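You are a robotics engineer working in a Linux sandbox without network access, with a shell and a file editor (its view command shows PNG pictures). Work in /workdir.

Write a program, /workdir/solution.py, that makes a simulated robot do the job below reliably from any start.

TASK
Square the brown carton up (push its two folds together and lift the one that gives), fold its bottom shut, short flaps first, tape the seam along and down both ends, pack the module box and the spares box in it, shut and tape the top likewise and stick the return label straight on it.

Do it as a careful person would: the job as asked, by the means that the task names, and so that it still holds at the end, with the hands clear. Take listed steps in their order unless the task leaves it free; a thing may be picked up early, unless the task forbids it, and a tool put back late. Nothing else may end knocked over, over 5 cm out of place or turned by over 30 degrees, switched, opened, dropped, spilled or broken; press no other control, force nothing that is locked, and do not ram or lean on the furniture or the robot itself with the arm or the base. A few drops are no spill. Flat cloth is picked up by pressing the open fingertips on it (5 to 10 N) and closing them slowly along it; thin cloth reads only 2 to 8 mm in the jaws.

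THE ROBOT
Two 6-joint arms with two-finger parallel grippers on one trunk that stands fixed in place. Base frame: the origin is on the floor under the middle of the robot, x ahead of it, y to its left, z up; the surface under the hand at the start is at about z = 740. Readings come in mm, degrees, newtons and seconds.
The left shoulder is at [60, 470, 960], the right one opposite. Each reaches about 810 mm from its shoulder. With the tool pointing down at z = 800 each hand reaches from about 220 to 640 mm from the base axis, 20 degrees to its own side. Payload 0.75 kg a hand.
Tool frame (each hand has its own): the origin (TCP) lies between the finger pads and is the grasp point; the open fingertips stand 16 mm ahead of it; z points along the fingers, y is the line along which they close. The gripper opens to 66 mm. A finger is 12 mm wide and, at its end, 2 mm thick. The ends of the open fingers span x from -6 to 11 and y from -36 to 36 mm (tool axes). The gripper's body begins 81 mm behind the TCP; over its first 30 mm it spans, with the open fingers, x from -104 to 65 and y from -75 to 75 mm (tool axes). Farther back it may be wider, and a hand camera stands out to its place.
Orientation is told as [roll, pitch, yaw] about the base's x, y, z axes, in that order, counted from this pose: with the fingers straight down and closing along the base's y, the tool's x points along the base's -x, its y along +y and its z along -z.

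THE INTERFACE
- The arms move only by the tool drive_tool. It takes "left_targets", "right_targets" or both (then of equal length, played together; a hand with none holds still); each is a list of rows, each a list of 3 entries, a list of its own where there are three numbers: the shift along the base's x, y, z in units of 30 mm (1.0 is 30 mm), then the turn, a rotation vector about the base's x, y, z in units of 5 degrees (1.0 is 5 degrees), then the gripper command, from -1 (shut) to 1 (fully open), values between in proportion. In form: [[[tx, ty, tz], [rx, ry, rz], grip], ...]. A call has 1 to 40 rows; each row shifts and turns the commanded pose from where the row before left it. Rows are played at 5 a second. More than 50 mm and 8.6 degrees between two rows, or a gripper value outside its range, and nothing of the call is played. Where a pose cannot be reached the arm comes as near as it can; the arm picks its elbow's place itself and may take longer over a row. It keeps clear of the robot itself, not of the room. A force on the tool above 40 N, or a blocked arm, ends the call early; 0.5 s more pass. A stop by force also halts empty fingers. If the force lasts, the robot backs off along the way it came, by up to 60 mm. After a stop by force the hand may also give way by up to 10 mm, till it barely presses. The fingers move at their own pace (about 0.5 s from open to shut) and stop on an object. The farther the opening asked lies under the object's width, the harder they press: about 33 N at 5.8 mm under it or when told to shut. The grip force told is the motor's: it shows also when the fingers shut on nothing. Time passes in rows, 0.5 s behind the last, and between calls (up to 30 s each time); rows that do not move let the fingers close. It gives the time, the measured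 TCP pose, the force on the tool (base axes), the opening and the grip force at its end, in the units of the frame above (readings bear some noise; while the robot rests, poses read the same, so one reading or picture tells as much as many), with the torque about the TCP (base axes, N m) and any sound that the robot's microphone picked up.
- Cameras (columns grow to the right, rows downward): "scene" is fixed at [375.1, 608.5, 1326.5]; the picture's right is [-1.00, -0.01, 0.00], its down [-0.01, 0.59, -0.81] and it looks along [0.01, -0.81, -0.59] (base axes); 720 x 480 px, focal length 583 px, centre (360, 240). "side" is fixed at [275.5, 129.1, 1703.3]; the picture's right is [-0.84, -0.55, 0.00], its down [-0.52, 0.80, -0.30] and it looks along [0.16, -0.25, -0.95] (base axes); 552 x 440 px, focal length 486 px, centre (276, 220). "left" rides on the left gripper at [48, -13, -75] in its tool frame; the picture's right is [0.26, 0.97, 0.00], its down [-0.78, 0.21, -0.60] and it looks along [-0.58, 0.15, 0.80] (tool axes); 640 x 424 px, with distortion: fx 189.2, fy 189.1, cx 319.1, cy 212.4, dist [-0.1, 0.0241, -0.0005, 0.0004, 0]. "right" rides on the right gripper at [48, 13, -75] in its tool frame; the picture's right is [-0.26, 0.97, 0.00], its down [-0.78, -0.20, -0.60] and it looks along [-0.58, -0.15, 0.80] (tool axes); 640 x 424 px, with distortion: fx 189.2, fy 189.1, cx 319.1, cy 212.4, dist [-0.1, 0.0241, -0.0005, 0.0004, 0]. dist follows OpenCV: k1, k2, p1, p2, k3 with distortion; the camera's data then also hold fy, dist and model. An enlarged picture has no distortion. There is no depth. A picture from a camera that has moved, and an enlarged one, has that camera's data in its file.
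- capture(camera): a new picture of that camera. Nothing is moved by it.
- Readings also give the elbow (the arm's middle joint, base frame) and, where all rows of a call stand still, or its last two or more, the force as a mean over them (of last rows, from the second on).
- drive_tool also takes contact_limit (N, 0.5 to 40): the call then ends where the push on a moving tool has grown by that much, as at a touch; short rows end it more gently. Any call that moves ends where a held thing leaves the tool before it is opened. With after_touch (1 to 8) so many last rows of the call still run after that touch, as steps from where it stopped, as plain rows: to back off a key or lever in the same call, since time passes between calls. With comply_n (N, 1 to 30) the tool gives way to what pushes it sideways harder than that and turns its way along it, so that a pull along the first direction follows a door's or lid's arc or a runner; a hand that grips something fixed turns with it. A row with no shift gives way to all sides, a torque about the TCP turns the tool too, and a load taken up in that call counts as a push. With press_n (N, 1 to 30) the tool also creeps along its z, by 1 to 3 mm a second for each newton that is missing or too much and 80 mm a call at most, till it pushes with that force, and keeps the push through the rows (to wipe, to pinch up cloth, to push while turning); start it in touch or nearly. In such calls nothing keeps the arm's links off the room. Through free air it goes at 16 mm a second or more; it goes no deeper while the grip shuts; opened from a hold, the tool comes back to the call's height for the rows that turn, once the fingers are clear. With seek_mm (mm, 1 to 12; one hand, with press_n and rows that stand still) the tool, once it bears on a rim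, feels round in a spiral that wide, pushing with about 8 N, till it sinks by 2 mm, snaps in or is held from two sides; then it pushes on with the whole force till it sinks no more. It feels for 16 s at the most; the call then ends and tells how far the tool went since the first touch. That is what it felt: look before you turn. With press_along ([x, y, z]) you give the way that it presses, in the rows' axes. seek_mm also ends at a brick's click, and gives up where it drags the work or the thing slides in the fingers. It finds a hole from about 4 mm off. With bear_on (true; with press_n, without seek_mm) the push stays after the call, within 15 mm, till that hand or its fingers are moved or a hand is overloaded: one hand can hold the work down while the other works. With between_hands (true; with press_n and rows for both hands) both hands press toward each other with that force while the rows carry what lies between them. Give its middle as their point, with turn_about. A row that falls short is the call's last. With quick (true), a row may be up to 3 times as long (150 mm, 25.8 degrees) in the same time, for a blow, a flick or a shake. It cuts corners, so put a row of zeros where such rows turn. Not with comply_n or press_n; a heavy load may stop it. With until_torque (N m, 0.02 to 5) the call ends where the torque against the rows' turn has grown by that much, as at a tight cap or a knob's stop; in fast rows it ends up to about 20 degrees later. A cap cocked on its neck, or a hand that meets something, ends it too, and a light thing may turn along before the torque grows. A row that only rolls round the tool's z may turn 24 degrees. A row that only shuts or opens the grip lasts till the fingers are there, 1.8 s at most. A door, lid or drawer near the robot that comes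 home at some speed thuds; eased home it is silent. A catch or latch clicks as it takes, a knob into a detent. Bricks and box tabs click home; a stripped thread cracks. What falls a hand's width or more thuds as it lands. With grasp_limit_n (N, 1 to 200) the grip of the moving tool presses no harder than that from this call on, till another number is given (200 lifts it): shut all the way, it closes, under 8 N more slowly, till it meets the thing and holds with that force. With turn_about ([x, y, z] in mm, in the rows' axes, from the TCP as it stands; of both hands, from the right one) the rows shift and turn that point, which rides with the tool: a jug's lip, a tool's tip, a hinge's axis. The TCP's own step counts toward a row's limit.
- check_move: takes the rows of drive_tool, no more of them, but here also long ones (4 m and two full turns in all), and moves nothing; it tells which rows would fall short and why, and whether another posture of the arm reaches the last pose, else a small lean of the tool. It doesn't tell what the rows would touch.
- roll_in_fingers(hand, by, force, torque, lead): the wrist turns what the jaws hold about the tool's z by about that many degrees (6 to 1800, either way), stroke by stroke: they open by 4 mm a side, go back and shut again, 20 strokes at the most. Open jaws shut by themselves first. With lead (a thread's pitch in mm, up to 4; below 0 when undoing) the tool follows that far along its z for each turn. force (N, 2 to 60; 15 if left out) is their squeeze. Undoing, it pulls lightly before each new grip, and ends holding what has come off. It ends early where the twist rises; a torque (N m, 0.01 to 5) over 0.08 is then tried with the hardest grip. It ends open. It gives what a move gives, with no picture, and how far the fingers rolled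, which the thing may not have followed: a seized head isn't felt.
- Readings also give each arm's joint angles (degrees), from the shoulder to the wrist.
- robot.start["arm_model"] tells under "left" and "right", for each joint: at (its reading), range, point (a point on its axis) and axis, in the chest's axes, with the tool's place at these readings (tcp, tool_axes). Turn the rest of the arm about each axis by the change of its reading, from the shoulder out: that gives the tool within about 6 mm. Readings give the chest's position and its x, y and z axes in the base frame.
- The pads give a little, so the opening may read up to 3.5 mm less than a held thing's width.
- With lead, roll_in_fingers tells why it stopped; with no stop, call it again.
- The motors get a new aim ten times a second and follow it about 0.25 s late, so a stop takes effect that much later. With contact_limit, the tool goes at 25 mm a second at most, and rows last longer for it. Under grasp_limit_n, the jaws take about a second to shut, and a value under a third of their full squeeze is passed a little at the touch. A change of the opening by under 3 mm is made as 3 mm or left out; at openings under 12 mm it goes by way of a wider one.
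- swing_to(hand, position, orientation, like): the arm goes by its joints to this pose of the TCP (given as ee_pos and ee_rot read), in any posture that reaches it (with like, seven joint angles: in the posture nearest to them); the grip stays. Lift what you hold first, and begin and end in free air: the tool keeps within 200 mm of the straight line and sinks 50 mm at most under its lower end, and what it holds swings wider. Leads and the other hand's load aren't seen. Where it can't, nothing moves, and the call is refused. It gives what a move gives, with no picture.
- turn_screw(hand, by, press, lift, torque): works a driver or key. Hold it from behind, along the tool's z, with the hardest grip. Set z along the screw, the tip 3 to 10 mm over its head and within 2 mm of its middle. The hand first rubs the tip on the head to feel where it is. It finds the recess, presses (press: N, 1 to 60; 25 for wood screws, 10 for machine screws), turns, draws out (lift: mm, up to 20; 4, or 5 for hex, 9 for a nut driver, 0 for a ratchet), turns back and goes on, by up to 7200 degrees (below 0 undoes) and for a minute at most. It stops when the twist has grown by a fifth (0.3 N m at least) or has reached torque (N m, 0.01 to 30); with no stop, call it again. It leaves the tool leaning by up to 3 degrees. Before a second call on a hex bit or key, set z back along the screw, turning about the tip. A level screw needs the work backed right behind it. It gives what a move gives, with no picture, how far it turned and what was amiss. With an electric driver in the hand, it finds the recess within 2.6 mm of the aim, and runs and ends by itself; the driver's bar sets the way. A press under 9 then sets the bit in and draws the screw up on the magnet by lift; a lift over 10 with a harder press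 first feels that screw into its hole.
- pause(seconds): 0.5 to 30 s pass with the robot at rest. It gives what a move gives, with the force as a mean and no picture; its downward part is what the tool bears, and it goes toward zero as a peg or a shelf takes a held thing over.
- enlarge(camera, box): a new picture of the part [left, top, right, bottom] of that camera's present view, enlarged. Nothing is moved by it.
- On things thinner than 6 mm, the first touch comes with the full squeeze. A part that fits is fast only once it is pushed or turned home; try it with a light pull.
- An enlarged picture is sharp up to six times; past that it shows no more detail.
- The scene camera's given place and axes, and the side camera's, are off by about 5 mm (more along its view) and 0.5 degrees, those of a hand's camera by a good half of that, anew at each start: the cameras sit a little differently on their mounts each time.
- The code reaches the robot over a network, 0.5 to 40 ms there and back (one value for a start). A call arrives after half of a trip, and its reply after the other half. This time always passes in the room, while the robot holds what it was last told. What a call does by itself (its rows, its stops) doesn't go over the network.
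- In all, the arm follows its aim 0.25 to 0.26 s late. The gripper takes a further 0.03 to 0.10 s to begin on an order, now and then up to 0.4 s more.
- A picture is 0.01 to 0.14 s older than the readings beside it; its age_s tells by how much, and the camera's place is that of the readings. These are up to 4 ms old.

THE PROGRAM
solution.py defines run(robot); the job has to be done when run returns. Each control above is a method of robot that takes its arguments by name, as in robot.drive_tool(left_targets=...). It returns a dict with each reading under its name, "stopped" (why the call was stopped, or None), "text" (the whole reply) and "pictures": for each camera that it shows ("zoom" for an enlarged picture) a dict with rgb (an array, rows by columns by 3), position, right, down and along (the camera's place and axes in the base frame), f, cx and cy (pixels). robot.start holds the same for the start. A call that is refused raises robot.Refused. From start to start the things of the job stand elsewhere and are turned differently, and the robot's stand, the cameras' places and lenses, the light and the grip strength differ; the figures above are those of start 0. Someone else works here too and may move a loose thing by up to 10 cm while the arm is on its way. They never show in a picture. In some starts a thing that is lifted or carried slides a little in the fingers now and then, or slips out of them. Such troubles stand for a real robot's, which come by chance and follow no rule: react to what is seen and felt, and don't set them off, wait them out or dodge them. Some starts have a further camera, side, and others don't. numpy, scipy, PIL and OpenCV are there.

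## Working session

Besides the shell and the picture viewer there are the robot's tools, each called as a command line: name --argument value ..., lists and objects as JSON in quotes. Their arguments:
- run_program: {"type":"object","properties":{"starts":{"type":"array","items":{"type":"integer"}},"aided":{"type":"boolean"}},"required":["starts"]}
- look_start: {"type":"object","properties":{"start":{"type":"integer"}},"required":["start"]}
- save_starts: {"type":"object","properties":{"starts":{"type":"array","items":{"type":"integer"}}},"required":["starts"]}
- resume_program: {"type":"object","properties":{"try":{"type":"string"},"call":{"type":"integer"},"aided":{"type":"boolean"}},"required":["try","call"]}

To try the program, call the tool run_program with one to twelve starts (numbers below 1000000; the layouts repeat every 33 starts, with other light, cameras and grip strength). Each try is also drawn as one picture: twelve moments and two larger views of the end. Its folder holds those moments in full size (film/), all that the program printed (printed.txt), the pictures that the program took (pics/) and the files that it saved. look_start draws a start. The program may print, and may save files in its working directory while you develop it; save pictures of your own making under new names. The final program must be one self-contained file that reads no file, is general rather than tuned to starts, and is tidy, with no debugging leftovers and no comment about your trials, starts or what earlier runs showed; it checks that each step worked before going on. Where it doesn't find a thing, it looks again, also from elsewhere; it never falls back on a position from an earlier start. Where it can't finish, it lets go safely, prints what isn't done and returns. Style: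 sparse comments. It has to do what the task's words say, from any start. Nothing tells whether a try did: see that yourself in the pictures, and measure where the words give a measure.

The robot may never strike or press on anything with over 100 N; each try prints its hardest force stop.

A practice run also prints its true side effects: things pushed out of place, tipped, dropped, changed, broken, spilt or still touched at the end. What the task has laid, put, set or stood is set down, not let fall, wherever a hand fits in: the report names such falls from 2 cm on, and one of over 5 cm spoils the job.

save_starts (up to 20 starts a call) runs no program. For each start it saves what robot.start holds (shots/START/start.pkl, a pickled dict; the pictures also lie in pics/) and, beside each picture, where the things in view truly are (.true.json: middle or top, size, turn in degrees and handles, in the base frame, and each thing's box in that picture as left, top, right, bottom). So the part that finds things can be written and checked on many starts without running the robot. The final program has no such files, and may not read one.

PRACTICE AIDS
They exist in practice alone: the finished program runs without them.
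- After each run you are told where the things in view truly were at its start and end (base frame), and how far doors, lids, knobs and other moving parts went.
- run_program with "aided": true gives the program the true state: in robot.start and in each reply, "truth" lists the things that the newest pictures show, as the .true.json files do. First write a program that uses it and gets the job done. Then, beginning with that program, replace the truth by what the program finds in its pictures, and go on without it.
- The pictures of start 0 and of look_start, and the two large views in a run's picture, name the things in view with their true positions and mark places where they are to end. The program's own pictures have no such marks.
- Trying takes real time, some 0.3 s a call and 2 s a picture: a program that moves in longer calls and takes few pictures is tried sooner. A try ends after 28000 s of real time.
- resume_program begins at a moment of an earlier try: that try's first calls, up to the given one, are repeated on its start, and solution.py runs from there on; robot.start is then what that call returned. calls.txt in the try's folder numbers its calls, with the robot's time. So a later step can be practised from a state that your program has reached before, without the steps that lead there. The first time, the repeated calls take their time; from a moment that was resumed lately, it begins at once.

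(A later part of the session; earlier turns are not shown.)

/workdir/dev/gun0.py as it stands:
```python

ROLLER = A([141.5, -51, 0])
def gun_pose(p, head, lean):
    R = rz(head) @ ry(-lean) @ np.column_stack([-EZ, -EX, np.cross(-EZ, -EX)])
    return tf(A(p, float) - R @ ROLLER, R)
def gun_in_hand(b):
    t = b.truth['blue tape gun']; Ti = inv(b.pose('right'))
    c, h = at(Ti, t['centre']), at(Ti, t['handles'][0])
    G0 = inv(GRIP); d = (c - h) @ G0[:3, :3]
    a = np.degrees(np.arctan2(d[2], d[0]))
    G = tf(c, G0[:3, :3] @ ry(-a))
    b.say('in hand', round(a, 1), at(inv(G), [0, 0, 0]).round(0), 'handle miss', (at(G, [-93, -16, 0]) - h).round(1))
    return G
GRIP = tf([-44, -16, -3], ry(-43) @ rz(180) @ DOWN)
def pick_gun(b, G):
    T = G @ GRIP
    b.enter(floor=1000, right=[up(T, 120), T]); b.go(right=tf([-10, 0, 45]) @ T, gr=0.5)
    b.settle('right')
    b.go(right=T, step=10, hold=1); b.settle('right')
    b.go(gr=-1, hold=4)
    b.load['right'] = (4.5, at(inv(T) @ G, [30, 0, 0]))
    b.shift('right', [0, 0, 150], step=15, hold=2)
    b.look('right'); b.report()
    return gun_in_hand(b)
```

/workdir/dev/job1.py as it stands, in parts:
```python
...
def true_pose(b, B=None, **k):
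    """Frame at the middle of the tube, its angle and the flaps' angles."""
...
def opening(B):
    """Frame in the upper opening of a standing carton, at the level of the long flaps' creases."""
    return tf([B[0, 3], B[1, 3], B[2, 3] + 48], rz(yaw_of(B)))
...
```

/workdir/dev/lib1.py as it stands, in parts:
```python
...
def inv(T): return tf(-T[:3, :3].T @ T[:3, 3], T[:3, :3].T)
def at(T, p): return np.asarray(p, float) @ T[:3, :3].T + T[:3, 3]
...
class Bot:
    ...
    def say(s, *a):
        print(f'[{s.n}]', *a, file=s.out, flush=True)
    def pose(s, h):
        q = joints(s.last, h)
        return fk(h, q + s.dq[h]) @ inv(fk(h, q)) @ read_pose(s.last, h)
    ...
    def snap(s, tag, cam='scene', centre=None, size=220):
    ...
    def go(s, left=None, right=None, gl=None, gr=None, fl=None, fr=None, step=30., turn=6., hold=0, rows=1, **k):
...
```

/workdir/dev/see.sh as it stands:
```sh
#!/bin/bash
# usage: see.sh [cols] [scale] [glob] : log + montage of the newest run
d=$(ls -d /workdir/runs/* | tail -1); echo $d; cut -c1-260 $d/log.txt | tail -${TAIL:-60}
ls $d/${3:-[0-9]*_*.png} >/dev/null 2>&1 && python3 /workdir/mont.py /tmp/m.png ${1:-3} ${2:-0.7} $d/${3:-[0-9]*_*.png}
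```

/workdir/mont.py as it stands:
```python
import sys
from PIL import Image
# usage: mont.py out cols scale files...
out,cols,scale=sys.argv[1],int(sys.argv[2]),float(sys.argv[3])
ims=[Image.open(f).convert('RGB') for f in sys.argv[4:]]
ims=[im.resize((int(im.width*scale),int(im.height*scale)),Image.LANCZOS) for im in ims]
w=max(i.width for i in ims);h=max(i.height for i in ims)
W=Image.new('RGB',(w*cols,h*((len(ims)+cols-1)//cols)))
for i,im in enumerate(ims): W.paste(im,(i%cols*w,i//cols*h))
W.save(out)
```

```bash
cd /workdir/dev; rm /tmp/m.png; ./see.sh 3 0.7 '[0-9]*_[sl].png' | grep -v "\] B "| tail -30 | cut -c1-170
```

```text
/workdir/runs/060_start28
[135] TRUE C[315 -92 859] y-91 t90 bb=90 blue tape gun[ 387 -338  962] y88.0 t92 fb=86 ft=-0 lb=90 lw=89 rb=90 rt=-0 rw=89
[136] r [ 401 -313 1052] e[ 1 -3 1] 1d F[-7 -5 -8] w22.0 heard: rip, rip
[137] TRUE C[315 -92 859] y-91 t90 bb=90 blue tape gun[ 386 -313 1017] y88.0 t91 fb=86 ft=-0 lb=90 lw=89 rb=90 rt=-0 rw=89
[138] TRUE C[315 -92 859] y-91 t90 bb=90 blue tape gun[ 386 -313 1017] y88.0 t91 fb=86 ft=-0 lb=90 lw=89 rb=90 rt=-0 rw=89
[138] roller [98.7  2.3 16.1] ['module box', 'spares box', 'return label', 'blue tape gun', 'label feeder'] [-0.06, -0.25, -0.06]
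[139] r [ 409 -243 1086] e[ 9 -16  5] 3d F[ -5 -14 -3] w22.5
[140] TRUE C[315 -92 859] y-91 t90 bb=90 blue tape gun[ 394 -259 1053] y66.0 t91 bt=4 fb=86 ft=-0 lb=90 lw=89 rb=90 rt=-0 rw=89
[141] TRUE C[315 -92 859] y-91 t90 bb=90 blue tape gun[ 394 -259 1053] y66.0 t91 fb=86 ft=-0 lb=90 lw=89 rb=90 rt=-0 rw=89
[141] roller [93.9 12.8 10.9] ['module box', 'spares box', 'return label', 'blue tape gun', 'label feeder'] [-0.69, 0.05, 0.19]
[142] r [ 402 -104 1098] e[ 0 -2 6] 1d F[ -5 -12 -6] w22.0 heard: rip
[143] TRUE C[315 -92 859] y-91 t90 bb=90 blue tape gun[ 383 -128 1071] y-96.0 t89 fb=90 ft=-1 lb=90 lw=89 rb=90 rt=-0 rw=89
[144] TRUE C[315 -92 859] y-91 t90 bb=90 blue tape gun[ 383 -128 1071] y-96.0 t89 fb=90 ft=-1 lb=90 lw=89 rb=90 rt=-0 rw=89
[144] roller [20.9  2.  14.3] ['module box', 'spares box', 'return label', 'blue tape gun', 'label feeder'] [0.22, 0.02, 0.23]
```

View /tmp/m.png

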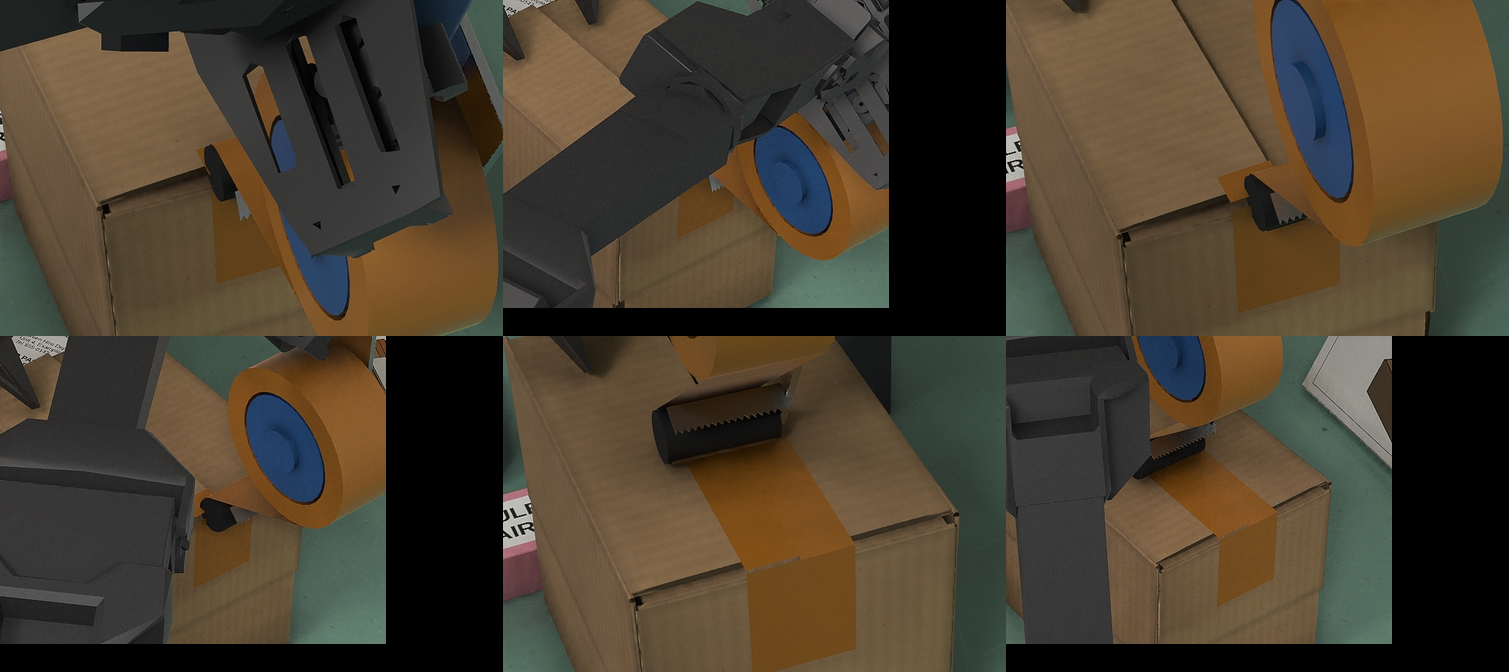

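```bash
cd /workdir/dev; cat > t_g.py <<'E'
def main(b):
    B, _, _ = true_pose(b); U = opening(B); ex = U[:3, 0]; H = b.memo['H']
    T = lambda X, z, lean: U @ gun_pose([X, 0, z], 180, lean) @ inv(H)
    def see(X):
        b.snap('s', 'scene', centre=at(U, [X, 0, 20]), size=110)
        b.say('roller', at(inv(U) @ b.pose('right') @ H, ROLLER).round(1), [n for n in b.now if 'carton' not in n], b.last['right_moment'])
    for z in (20, 30, 45, 70, 100):
        b.go(right=T(20, z, -15), step=5, hold=1); see(30)
    b.go(right=T(60, 120, 0), step=10, hold=1); see(30)
E
python3 resume.py 060_start28 144; ./build.sh lib1.py state.py geo.py job1.py gun0.py t_g.py; python3 dry.py 060_start28 144
```

```text
dry ok
```

resume_program --try "060_start28" --call 144 --aided true

```text
start 28: the program ran to its end; ended at 219 s after 13 calls; force stops 0; side effects: rc carton back bottom is still touched; rc gun is still touched; picture: runs/061_start28/film.png
truly, at the start (base frame, mm): brown carton middle [359.0, -160.0, 742.0], turned -90.0 degrees; module box middle [288.0, 29.0, 755.0], turned 1.0 degrees; brown carton inside top [317.0, -160.0, 813.0], turned -90.0 degrees; spares box middle [296.0, 159.0, 756.0], turned -97.0 degrees; return label middle [446.0, 105.0, 815.0], turned -68.0 degrees; label feeder middle [477.0, 117.0, 777.0], turned -68.0 degrees; brown carton back wall middle [358.0, -300.0, 751.0], turned to 178.0 degrees (shut 90.0, open 0.0); brown carton left wall middle [359.0, -130.0, 748.0], turned to 2.0 degrees (shut 90.0, open 0.0); brown carton back bottom flap middle [274.0, -300.0, 751.0], turned to 0.0 degrees (shut 90.0, open 0.0); brown carton back top flap middle [442.0, -301.0, 751.0], turned to 0.0 degrees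 (shut 90.0, open 0.0); brown carton right wall middle [358.0, -330.0, 744.0], turned to 2.0 degrees (shut 90.0, open 0.0); brown carton front bottom flap middle [275.0, -160.0, 742.0], turned to 0.0 degrees (shut 90.0, open 0.0); brown carton left bottom flap middle [279.0, -130.0, 748.0], turned to 0.0 degrees (shut 90.0, open 0.0); power socket middle [325.0, 310.0, 749.0], turned 3.0 degrees; guide pin middle [390.0, 310.0, 753.0], turned -87.0 degrees; brown carton front top flap middle [443.0, -161.0, 742.0], turned to 0.0 degrees (shut 90.0, open 0.0)
truly, at the end (base frame, mm): brown carton middle [315.0, -92.0, 859.0], turned -91.0 degrees; module box middle [283.0, 40.0, 755.0], turned 1.0 degrees; brown carton inside top [387.0, -93.0, 901.0], turned -91.0 degrees; spares box middle [296.0, 159.0, 756.0], turned -97.0 degrees; return label middle [446.0, 105.0, 815.0], turned -68.0 degrees; brown carton left bottom flap middle [387.0, -27.0, 903.0], turned to 90.0 degrees (shut 90.0, open 0.0); blue tape gun middle [385.0, -202.0, 1164.0], turned 163.0 degrees; brown carton front bottom flap middle [351.0, -92.0, 907.0], turned to 89.6 degrees (shut 90.0, open 0.0); brown carton left wall middle [388.0, 8.0, 859.0], turned to 89.1 degrees (shut 90.0, open 0.0); brown carton back bottom flap middle [423.0, -95.0, 907.0], turned to 90.3 degrees (shut 90.0, open 0.0); brown carton back wall middle [459.0, -95.0, 859.0], turned to 90.9 degrees (shut 90.0, open 0.0); brown carton right bottom flap middle [387.0, -160.0, 903.0], turned to 90.0 degrees (shut 90.0, open 0.0); brown carton front top flap middle [315.0, -92.0, 775.0], turned to -0.8 degrees (shut 90.0, open 0.0); brown carton right wall middle [386.0, -195.0, 859.0], turned to 89.1 degrees (shut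 90.0, open 0.0); brown carton right top flap middle [386.0, -195.0, 779.0], turned to -0.0 degrees (shut 90.0, open 0.0); label feeder middle [477.0, 117.0, 777.0], turned -68.0 degrees
truly, parts that move: brown carton back wall turns from 90 (shut) to 0 (open) degrees: 178 at the start, 90.8 to 178 on the way, 90.9 at the end; brown carton left wall turns from 90 (shut) to 0 (open) degrees: 2 at the start, 2 to 89.2 on the way, 89.1 at the end; brown carton back bottom flap turns from 90 (shut) to 0 (open) degrees: 0 at the start, 0 to 90.3 on the way, 90.3 at the end; brown carton back top flap turns from 90 (shut) to 0 (open) degrees: 0 at the start, 0 to 0 on the way, 0 at the end; brown carton right wall turns from 90 (shut) to 0 (open) degrees: 2 at the start, 2 to 89.2 on the way, 89.1 at the end; brown carton front bottom flap turns from 90 (shut) to 0 (open) degrees: 0 at the start, 0 to 89.6 on the way, 89.6 at the end; brown carton left bottom flap turns from 90 (shut) to 0 (open) degrees: 0 at the start, 0 to 90 on the way, 90 at the end; brown carton front top flap turns from 90 (shut) to 0 (open) degrees: 0 at the start, -0.8 to 0 on the way, -0.8 at the end
```

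```bash
cd /workdir/dev; rm /tmp/m.png; ./see.sh 3 0.6 '[0-9]*_[sl].png' | grep -v "\] B \|TRUE"| tail -30 | cut -c1-170
```

```text
/workdir/runs/061_start28
[146] r [ 401 -103 1104] e[-1 -0 1] 1d F[ -6 -14 -11] w22.0
[147] roller [19.4 -0.7 21.1] ['module box', 'spares box', 'return label', 'blue tape gun', 'label feeder'] [0.39, -0.03, 0.21]
[148] r [ 401 -103 1113] e[-2 -1 0] 0d F[ -6 -13 -11] w22.0
[149] roller [19.7 -1.  30.4] ['module box', 'spares box', 'return label', 'blue tape gun', 'label feeder'] [0.39, -0.05, 0.2]
[150] r [ 401 -103 1129] e[-1 -1 1] 0d F[ -7 -15 -13] w22.0
[151] roller [19.7 -0.4 46.1] ['module box', 'spares box', 'return label', 'blue tape gun', 'label feeder'] [0.41, -0.02, 0.16]
[152] r [ 401 -103 1154] e[-2 -1 1] 0d F[ -7 -17 -14] w22.0
[153] roller [19.8 -1.2 71.3] ['module box', 'spares box', 'return label', 'blue tape gun', 'label feeder'] [0.29, -0.25, 0.11]
[154] r [ 401 -103 1184] e[-2 -1 1] 0d F[ -8 -16 -16] w22.0
[155] roller [ 20.1  -0.8 100.4] ['module box', 'spares box', 'return label', 'blue tape gun', 'label feeder'] [0.31, -0.08, 0.28]
[156] r [ 404 -186 1196] e[ 2 2 -4] 0d F[ 7 13 7] w22.0 heard: snap
[157] roller [ 57.9   1.3 115.9] ['module box', 'spares box', 'return label', 'blue tape gun', 'label feeder'] [-0.12, 0.08, -0.19]
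```

View /tmp/m.png

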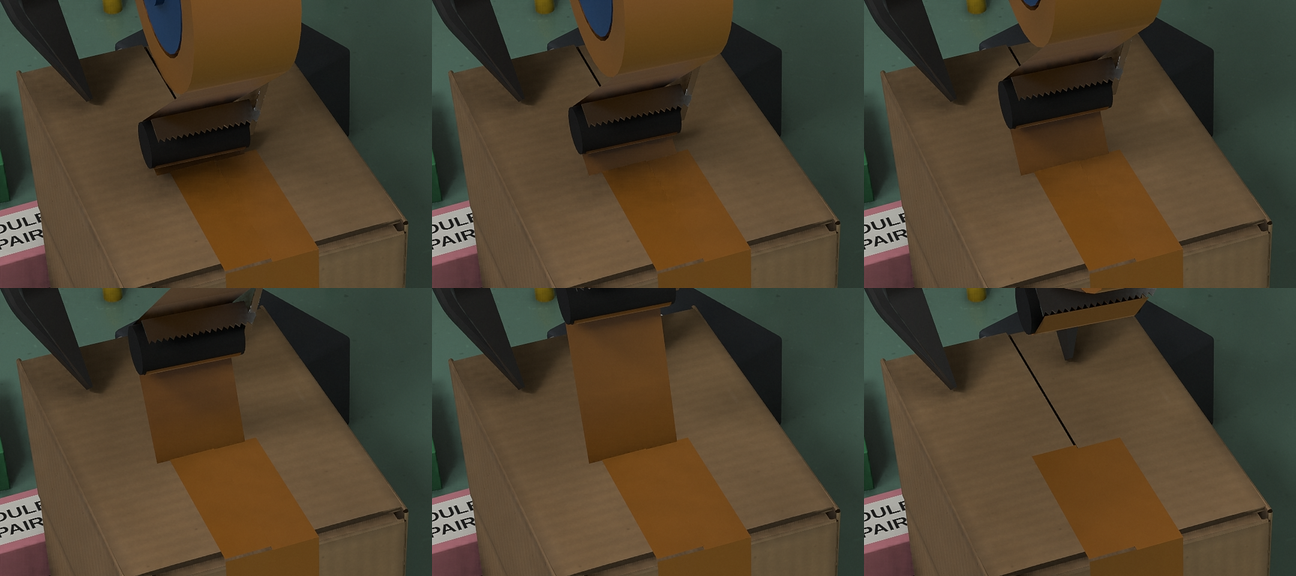

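```bash
cd /workdir/dev; cat > t_g.py <<'E'
def main(b):
    B, _, _ = true_pose(b); U = opening(B); ex = U[:3, 0]; H = b.memo['H']
    T = lambda X, z, lean: U @ gun_pose([X, 0, z], 180, lean) @ inv(H)
    def see(X):
        b.snap('s', 'side', centre=at(U, [X, 0, 20]), size=90)
        b.say('roller', at(inv(U) @ b.pose('right') @ H, ROLLER).round(1), b.last['right_moment'])
    for X, z, l in ((20, 14, 10), (15, 20, 20), (10, 20, 30), (5, 20, 40), (0, 20, 50), (0, 20, 60), (0, 25, 70), (0, 50, 70)):
        b.go(right=T(X, z, l), step=5, hold=1); see(30)
E
./build.sh lib1.py state.py geo.py job1.py gun0.py t_g.py; python3 dry.py 060_start28 144
```

```text
dry ok
```

resume_program --try "060_start28" --call 144 --aided true

```text
start 28: the program ran to its end; ended at 227 s after 17 calls; force stops 0; side effects: rc carton back bottom is still touched; rc carton front bottom is still touched; rc gun is still touched; picture: runs/062_start28/film.png
truly, at the start (base frame, mm): brown carton middle [359.0, -160.0, 742.0], turned -90.0 degrees; module box middle [288.0, 29.0, 755.0], turned 1.0 degrees; brown carton inside top [317.0, -160.0, 813.0], turned -90.0 degrees; spares box middle [296.0, 159.0, 756.0], turned -97.0 degrees; return label middle [446.0, 105.0, 815.0], turned -68.0 degrees; label feeder middle [477.0, 117.0, 777.0], turned -68.0 degrees; brown carton back wall middle [358.0, -300.0, 751.0], turned to 178.0 degrees (shut 90.0, open 0.0); brown carton left wall middle [359.0, -130.0, 748.0], turned to 2.0 degrees (shut 90.0, open 0.0); brown carton back bottom flap middle [274.0, -300.0, 751.0], turned to 0.0 degrees (shut 90.0, open 0.0); brown carton back top flap middle [442.0, -301.0, 751.0], turned to 0.0 degrees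 (shut 90.0, open 0.0); brown carton right wall middle [358.0, -330.0, 744.0], turned to 2.0 degrees (shut 90.0, open 0.0); brown carton front bottom flap middle [275.0, -160.0, 742.0], turned to 0.0 degrees (shut 90.0, open 0.0); brown carton left bottom flap middle [279.0, -130.0, 748.0], turned to 0.0 degrees (shut 90.0, open 0.0); power socket middle [325.0, 310.0, 749.0], turned 3.0 degrees; guide pin middle [390.0, 310.0, 753.0], turned -87.0 degrees; brown carton front top flap middle [443.0, -161.0, 742.0], turned to 0.0 degrees (shut 90.0, open 0.0)
truly, at the end (base frame, mm): brown carton middle [318.0, -91.0, 859.0], turned -90.0 degrees; module box middle [283.0, 40.0, 755.0], turned 1.0 degrees; brown carton inside top [390.0, -91.0, 901.0], turned -90.0 degrees; spares box middle [296.0, 159.0, 756.0], turned -97.0 degrees; return label middle [446.0, 105.0, 815.0], turned -68.0 degrees; brown carton left bottom flap middle [390.0, -26.0, 903.0], turned to 90.0 degrees (shut 90.0, open 0.0); blue tape gun middle [397.0, -263.0, 966.0], turned 90.0 degrees; brown carton front bottom flap middle [354.0, -91.0, 907.0], turned to 89.6 degrees (shut 90.0, open 0.0); brown carton left wall middle [391.0, 10.0, 859.0], turned to 89.2 degrees (shut 90.0, open 0.0); brown carton back bottom flap middle [426.0, -93.0, 907.0], turned to 90.4 degrees (shut 90.0, open 0.0); brown carton back wall middle [462.0, -93.0, 859.0], turned to 90.8 degrees (shut 90.0, open 0.0); brown carton right bottom flap middle [390.0, -158.0, 903.0], turned to 90.0 degrees (shut 90.0, open 0.0); brown carton right wall middle [390.0, -194.0, 859.0], turned to 89.2 degrees (shut 90.0, open 0.0); brown carton front top flap middle [317.0, -91.0, 775.0], turned to -2.5 degrees (shut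 90.0, open 0.0); brown carton right top flap middle [390.0, -194.0, 779.0], turned to -0.0 degrees (shut 90.0, open 0.0); label feeder middle [477.0, 117.0, 777.0], turned -68.0 degrees
truly, parts that move: brown carton back wall turns from 90 (shut) to 0 (open) degrees: 178 at the start, 90.8 to 178 on the way, 90.8 at the end; brown carton left wall turns from 90 (shut) to 0 (open) degrees: 2 at the start, 2 to 89.2 on the way, 89.2 at the end; brown carton back bottom flap turns from 90 (shut) to 0 (open) degrees: 0 at the start, 0 to 90.4 on the way, 90.4 at the end; brown carton back top flap turns from 90 (shut) to 0 (open) degrees: 0 at the start, 0 to 0 on the way, 0 at the end; brown carton right wall turns from 90 (shut) to 0 (open) degrees: 2 at the start, 2 to 89.2 on the way, 89.2 at the end; brown carton front bottom flap turns from 90 (shut) to 0 (open) degrees: 0 at the start, 0 to 89.6 on the way, 89.6 at the end; brown carton left bottom flap turns from 90 (shut) to 0 (open) degrees: 0 at the start, 0 to 90 on the way, 90 at the end; brown carton front top flap turns from 90 (shut) to 0 (open) degrees: 0 at the start, -2.7 to 0 on the way, -2.5 at the end
```

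```bash
cd /workdir/dev; rm /tmp/m.png; ./see.sh 4 0.6 '[0-9]*_[sl].png' | grep -v "\] B \|TRUE"| tail -30 | cut -c1-170
```

```text
/workdir/runs/062_start28
[146] r [ 403 -176 1084] e[ 1 1 -1] 1d F[ 7 10 1] w22.0
[147] roller [17.2  1.8 13.5] [-0.13, 0.01, -0.13]
[148] r [ 402 -200 1074] e[-0 1 -4] 0d F[ 6 9 -1] w22.0
[149] roller [15.  -1.1 16.2] [-0.23, 0.1, -0.08]
[150] r [ 401 -219 1058] e[-1 1 -2] 0d F[ 8 9 -1] w22.0
[151] roller [ 9.7 -0.3 17.8] [-0.29, 0.15, -0.07]
[152] r [ 402 -237 1036] e[ 1 -1 -1] 0d F[ 9 6 -2] w22.0
[153] roller [ 5.3  0.4 19.2] [-0.29, 0.15, 0.12]
[154] r [ 406 -254 1020] e[ 5 -6 8] 2d F[ 0 -2 6] w22.0
[155] roller [ 4.7  9.8 29.9] [-0.29, -0.18, -0.22]
[156] r [ 415 -275 1004] e[ 14 -15 20] 5d F[-3 -8 18] w21.8
[157] roller [11.1 25.5 49.8] [-0.04, 0.07, -0.06]
[158] r [ 423 -293 982] e[ 22 -25 23] 8d F[ 0 -13 19] w22.0
[159] roller [23.  40.7 62.8] [0.39, 0.0, -0.07]
[160] r [ 413 -286 992] e[ 12 -18  8] 3d F[ 1 -8 -5] w22.0
[161] roller [16.5 22.1 60.9] [0.03, -0.27, -0.03]
```

View /tmp/m.png

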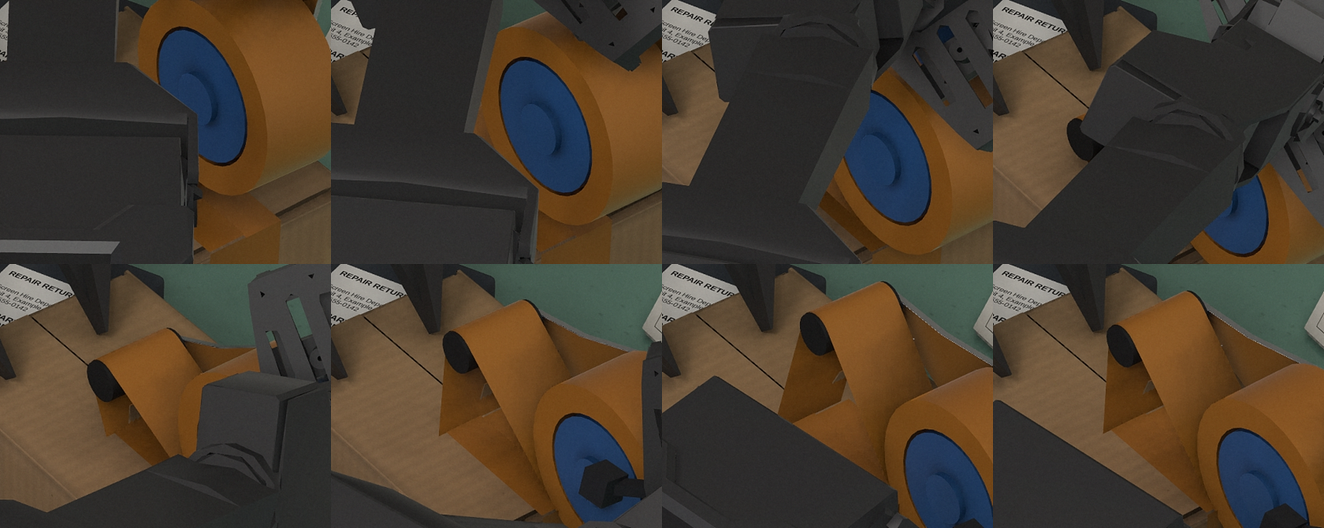

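```bash
cd /workdir/dev; cat lay.py; python3 lay.py; ls /tmp/*.png
```

```text
import json,glob,numpy as np,cv2
def lay(s):
    t={}
    for f in glob.glob(f'/workdir/shots/{s}/pics/*.true.json'): t.update({x['name']:x for x in json.load(open(f))['things']})
    return t
if __name__=='__main__':
    ims=[]
    for s in range(33):
        t=lay(s); im=np.full((150,270,3),255,np.uint8)
        P=lambda p:np.c_[(500-np.array(p)[:,1])*.2,(850-np.array(p)[:,0])*.2].astype(np.int32)
        def rect(c,yaw,x0,x1,y0,y1,col):
            a=np.radians(yaw);R=np.array([[np.cos(a),-np.sin(a)],[np.sin(a),np.cos(a)]])
            cv2.fillPoly(im,[P(np.array([[x0,y0],[x1,y0],[x1,y1],[x0,y1]])@R.T+c[:2])],col)
        for x in (200,300,400,500,600): cv2.line(im,(0,int((850-x)*.2)),(270,int((850-x)*.2)),(225,225,225))
        for y in (0,-470,470): cv2.line(im,(int((500-y)*.2),0),(int((500-y)*.2),150),(225,225,225))
        for n,x in t.items():
            if n=='brown carton': rect(x['centre'],x['yaw'],-103,243,-119,119,(90,140,190))
            elif 'carton' not in n and 'size' in x and 'label'!=n[-5:]:
                col={'module box':(180,140,230),'spares box':(60,160,60),'label feeder':(50,50,50),'blue tape gun':(220,120,30),'leaflet':(170,170,170)}.get(n,(0,0,255))
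                rect(x['centre'],x['yaw'],-x['size'][0]/2,x['size'][0]/2,-x['size'][1]/2,x['size'][1]/2,col)
        cv2.putText(im,str(s),(2,14),0,.5,(0,0,0)); cv2.rectangle(im,(0,0),(269,149),(0,0,0)); ims.append(im)
    ims+=[ims[0]*0]*2
    cv2.imwrite('/tmp/m.png',np.vstack([np.hstack(ims[i:i+5]) for i in range(0,35,5)]))
/tmp/m.png
/tmp/m2.png
```

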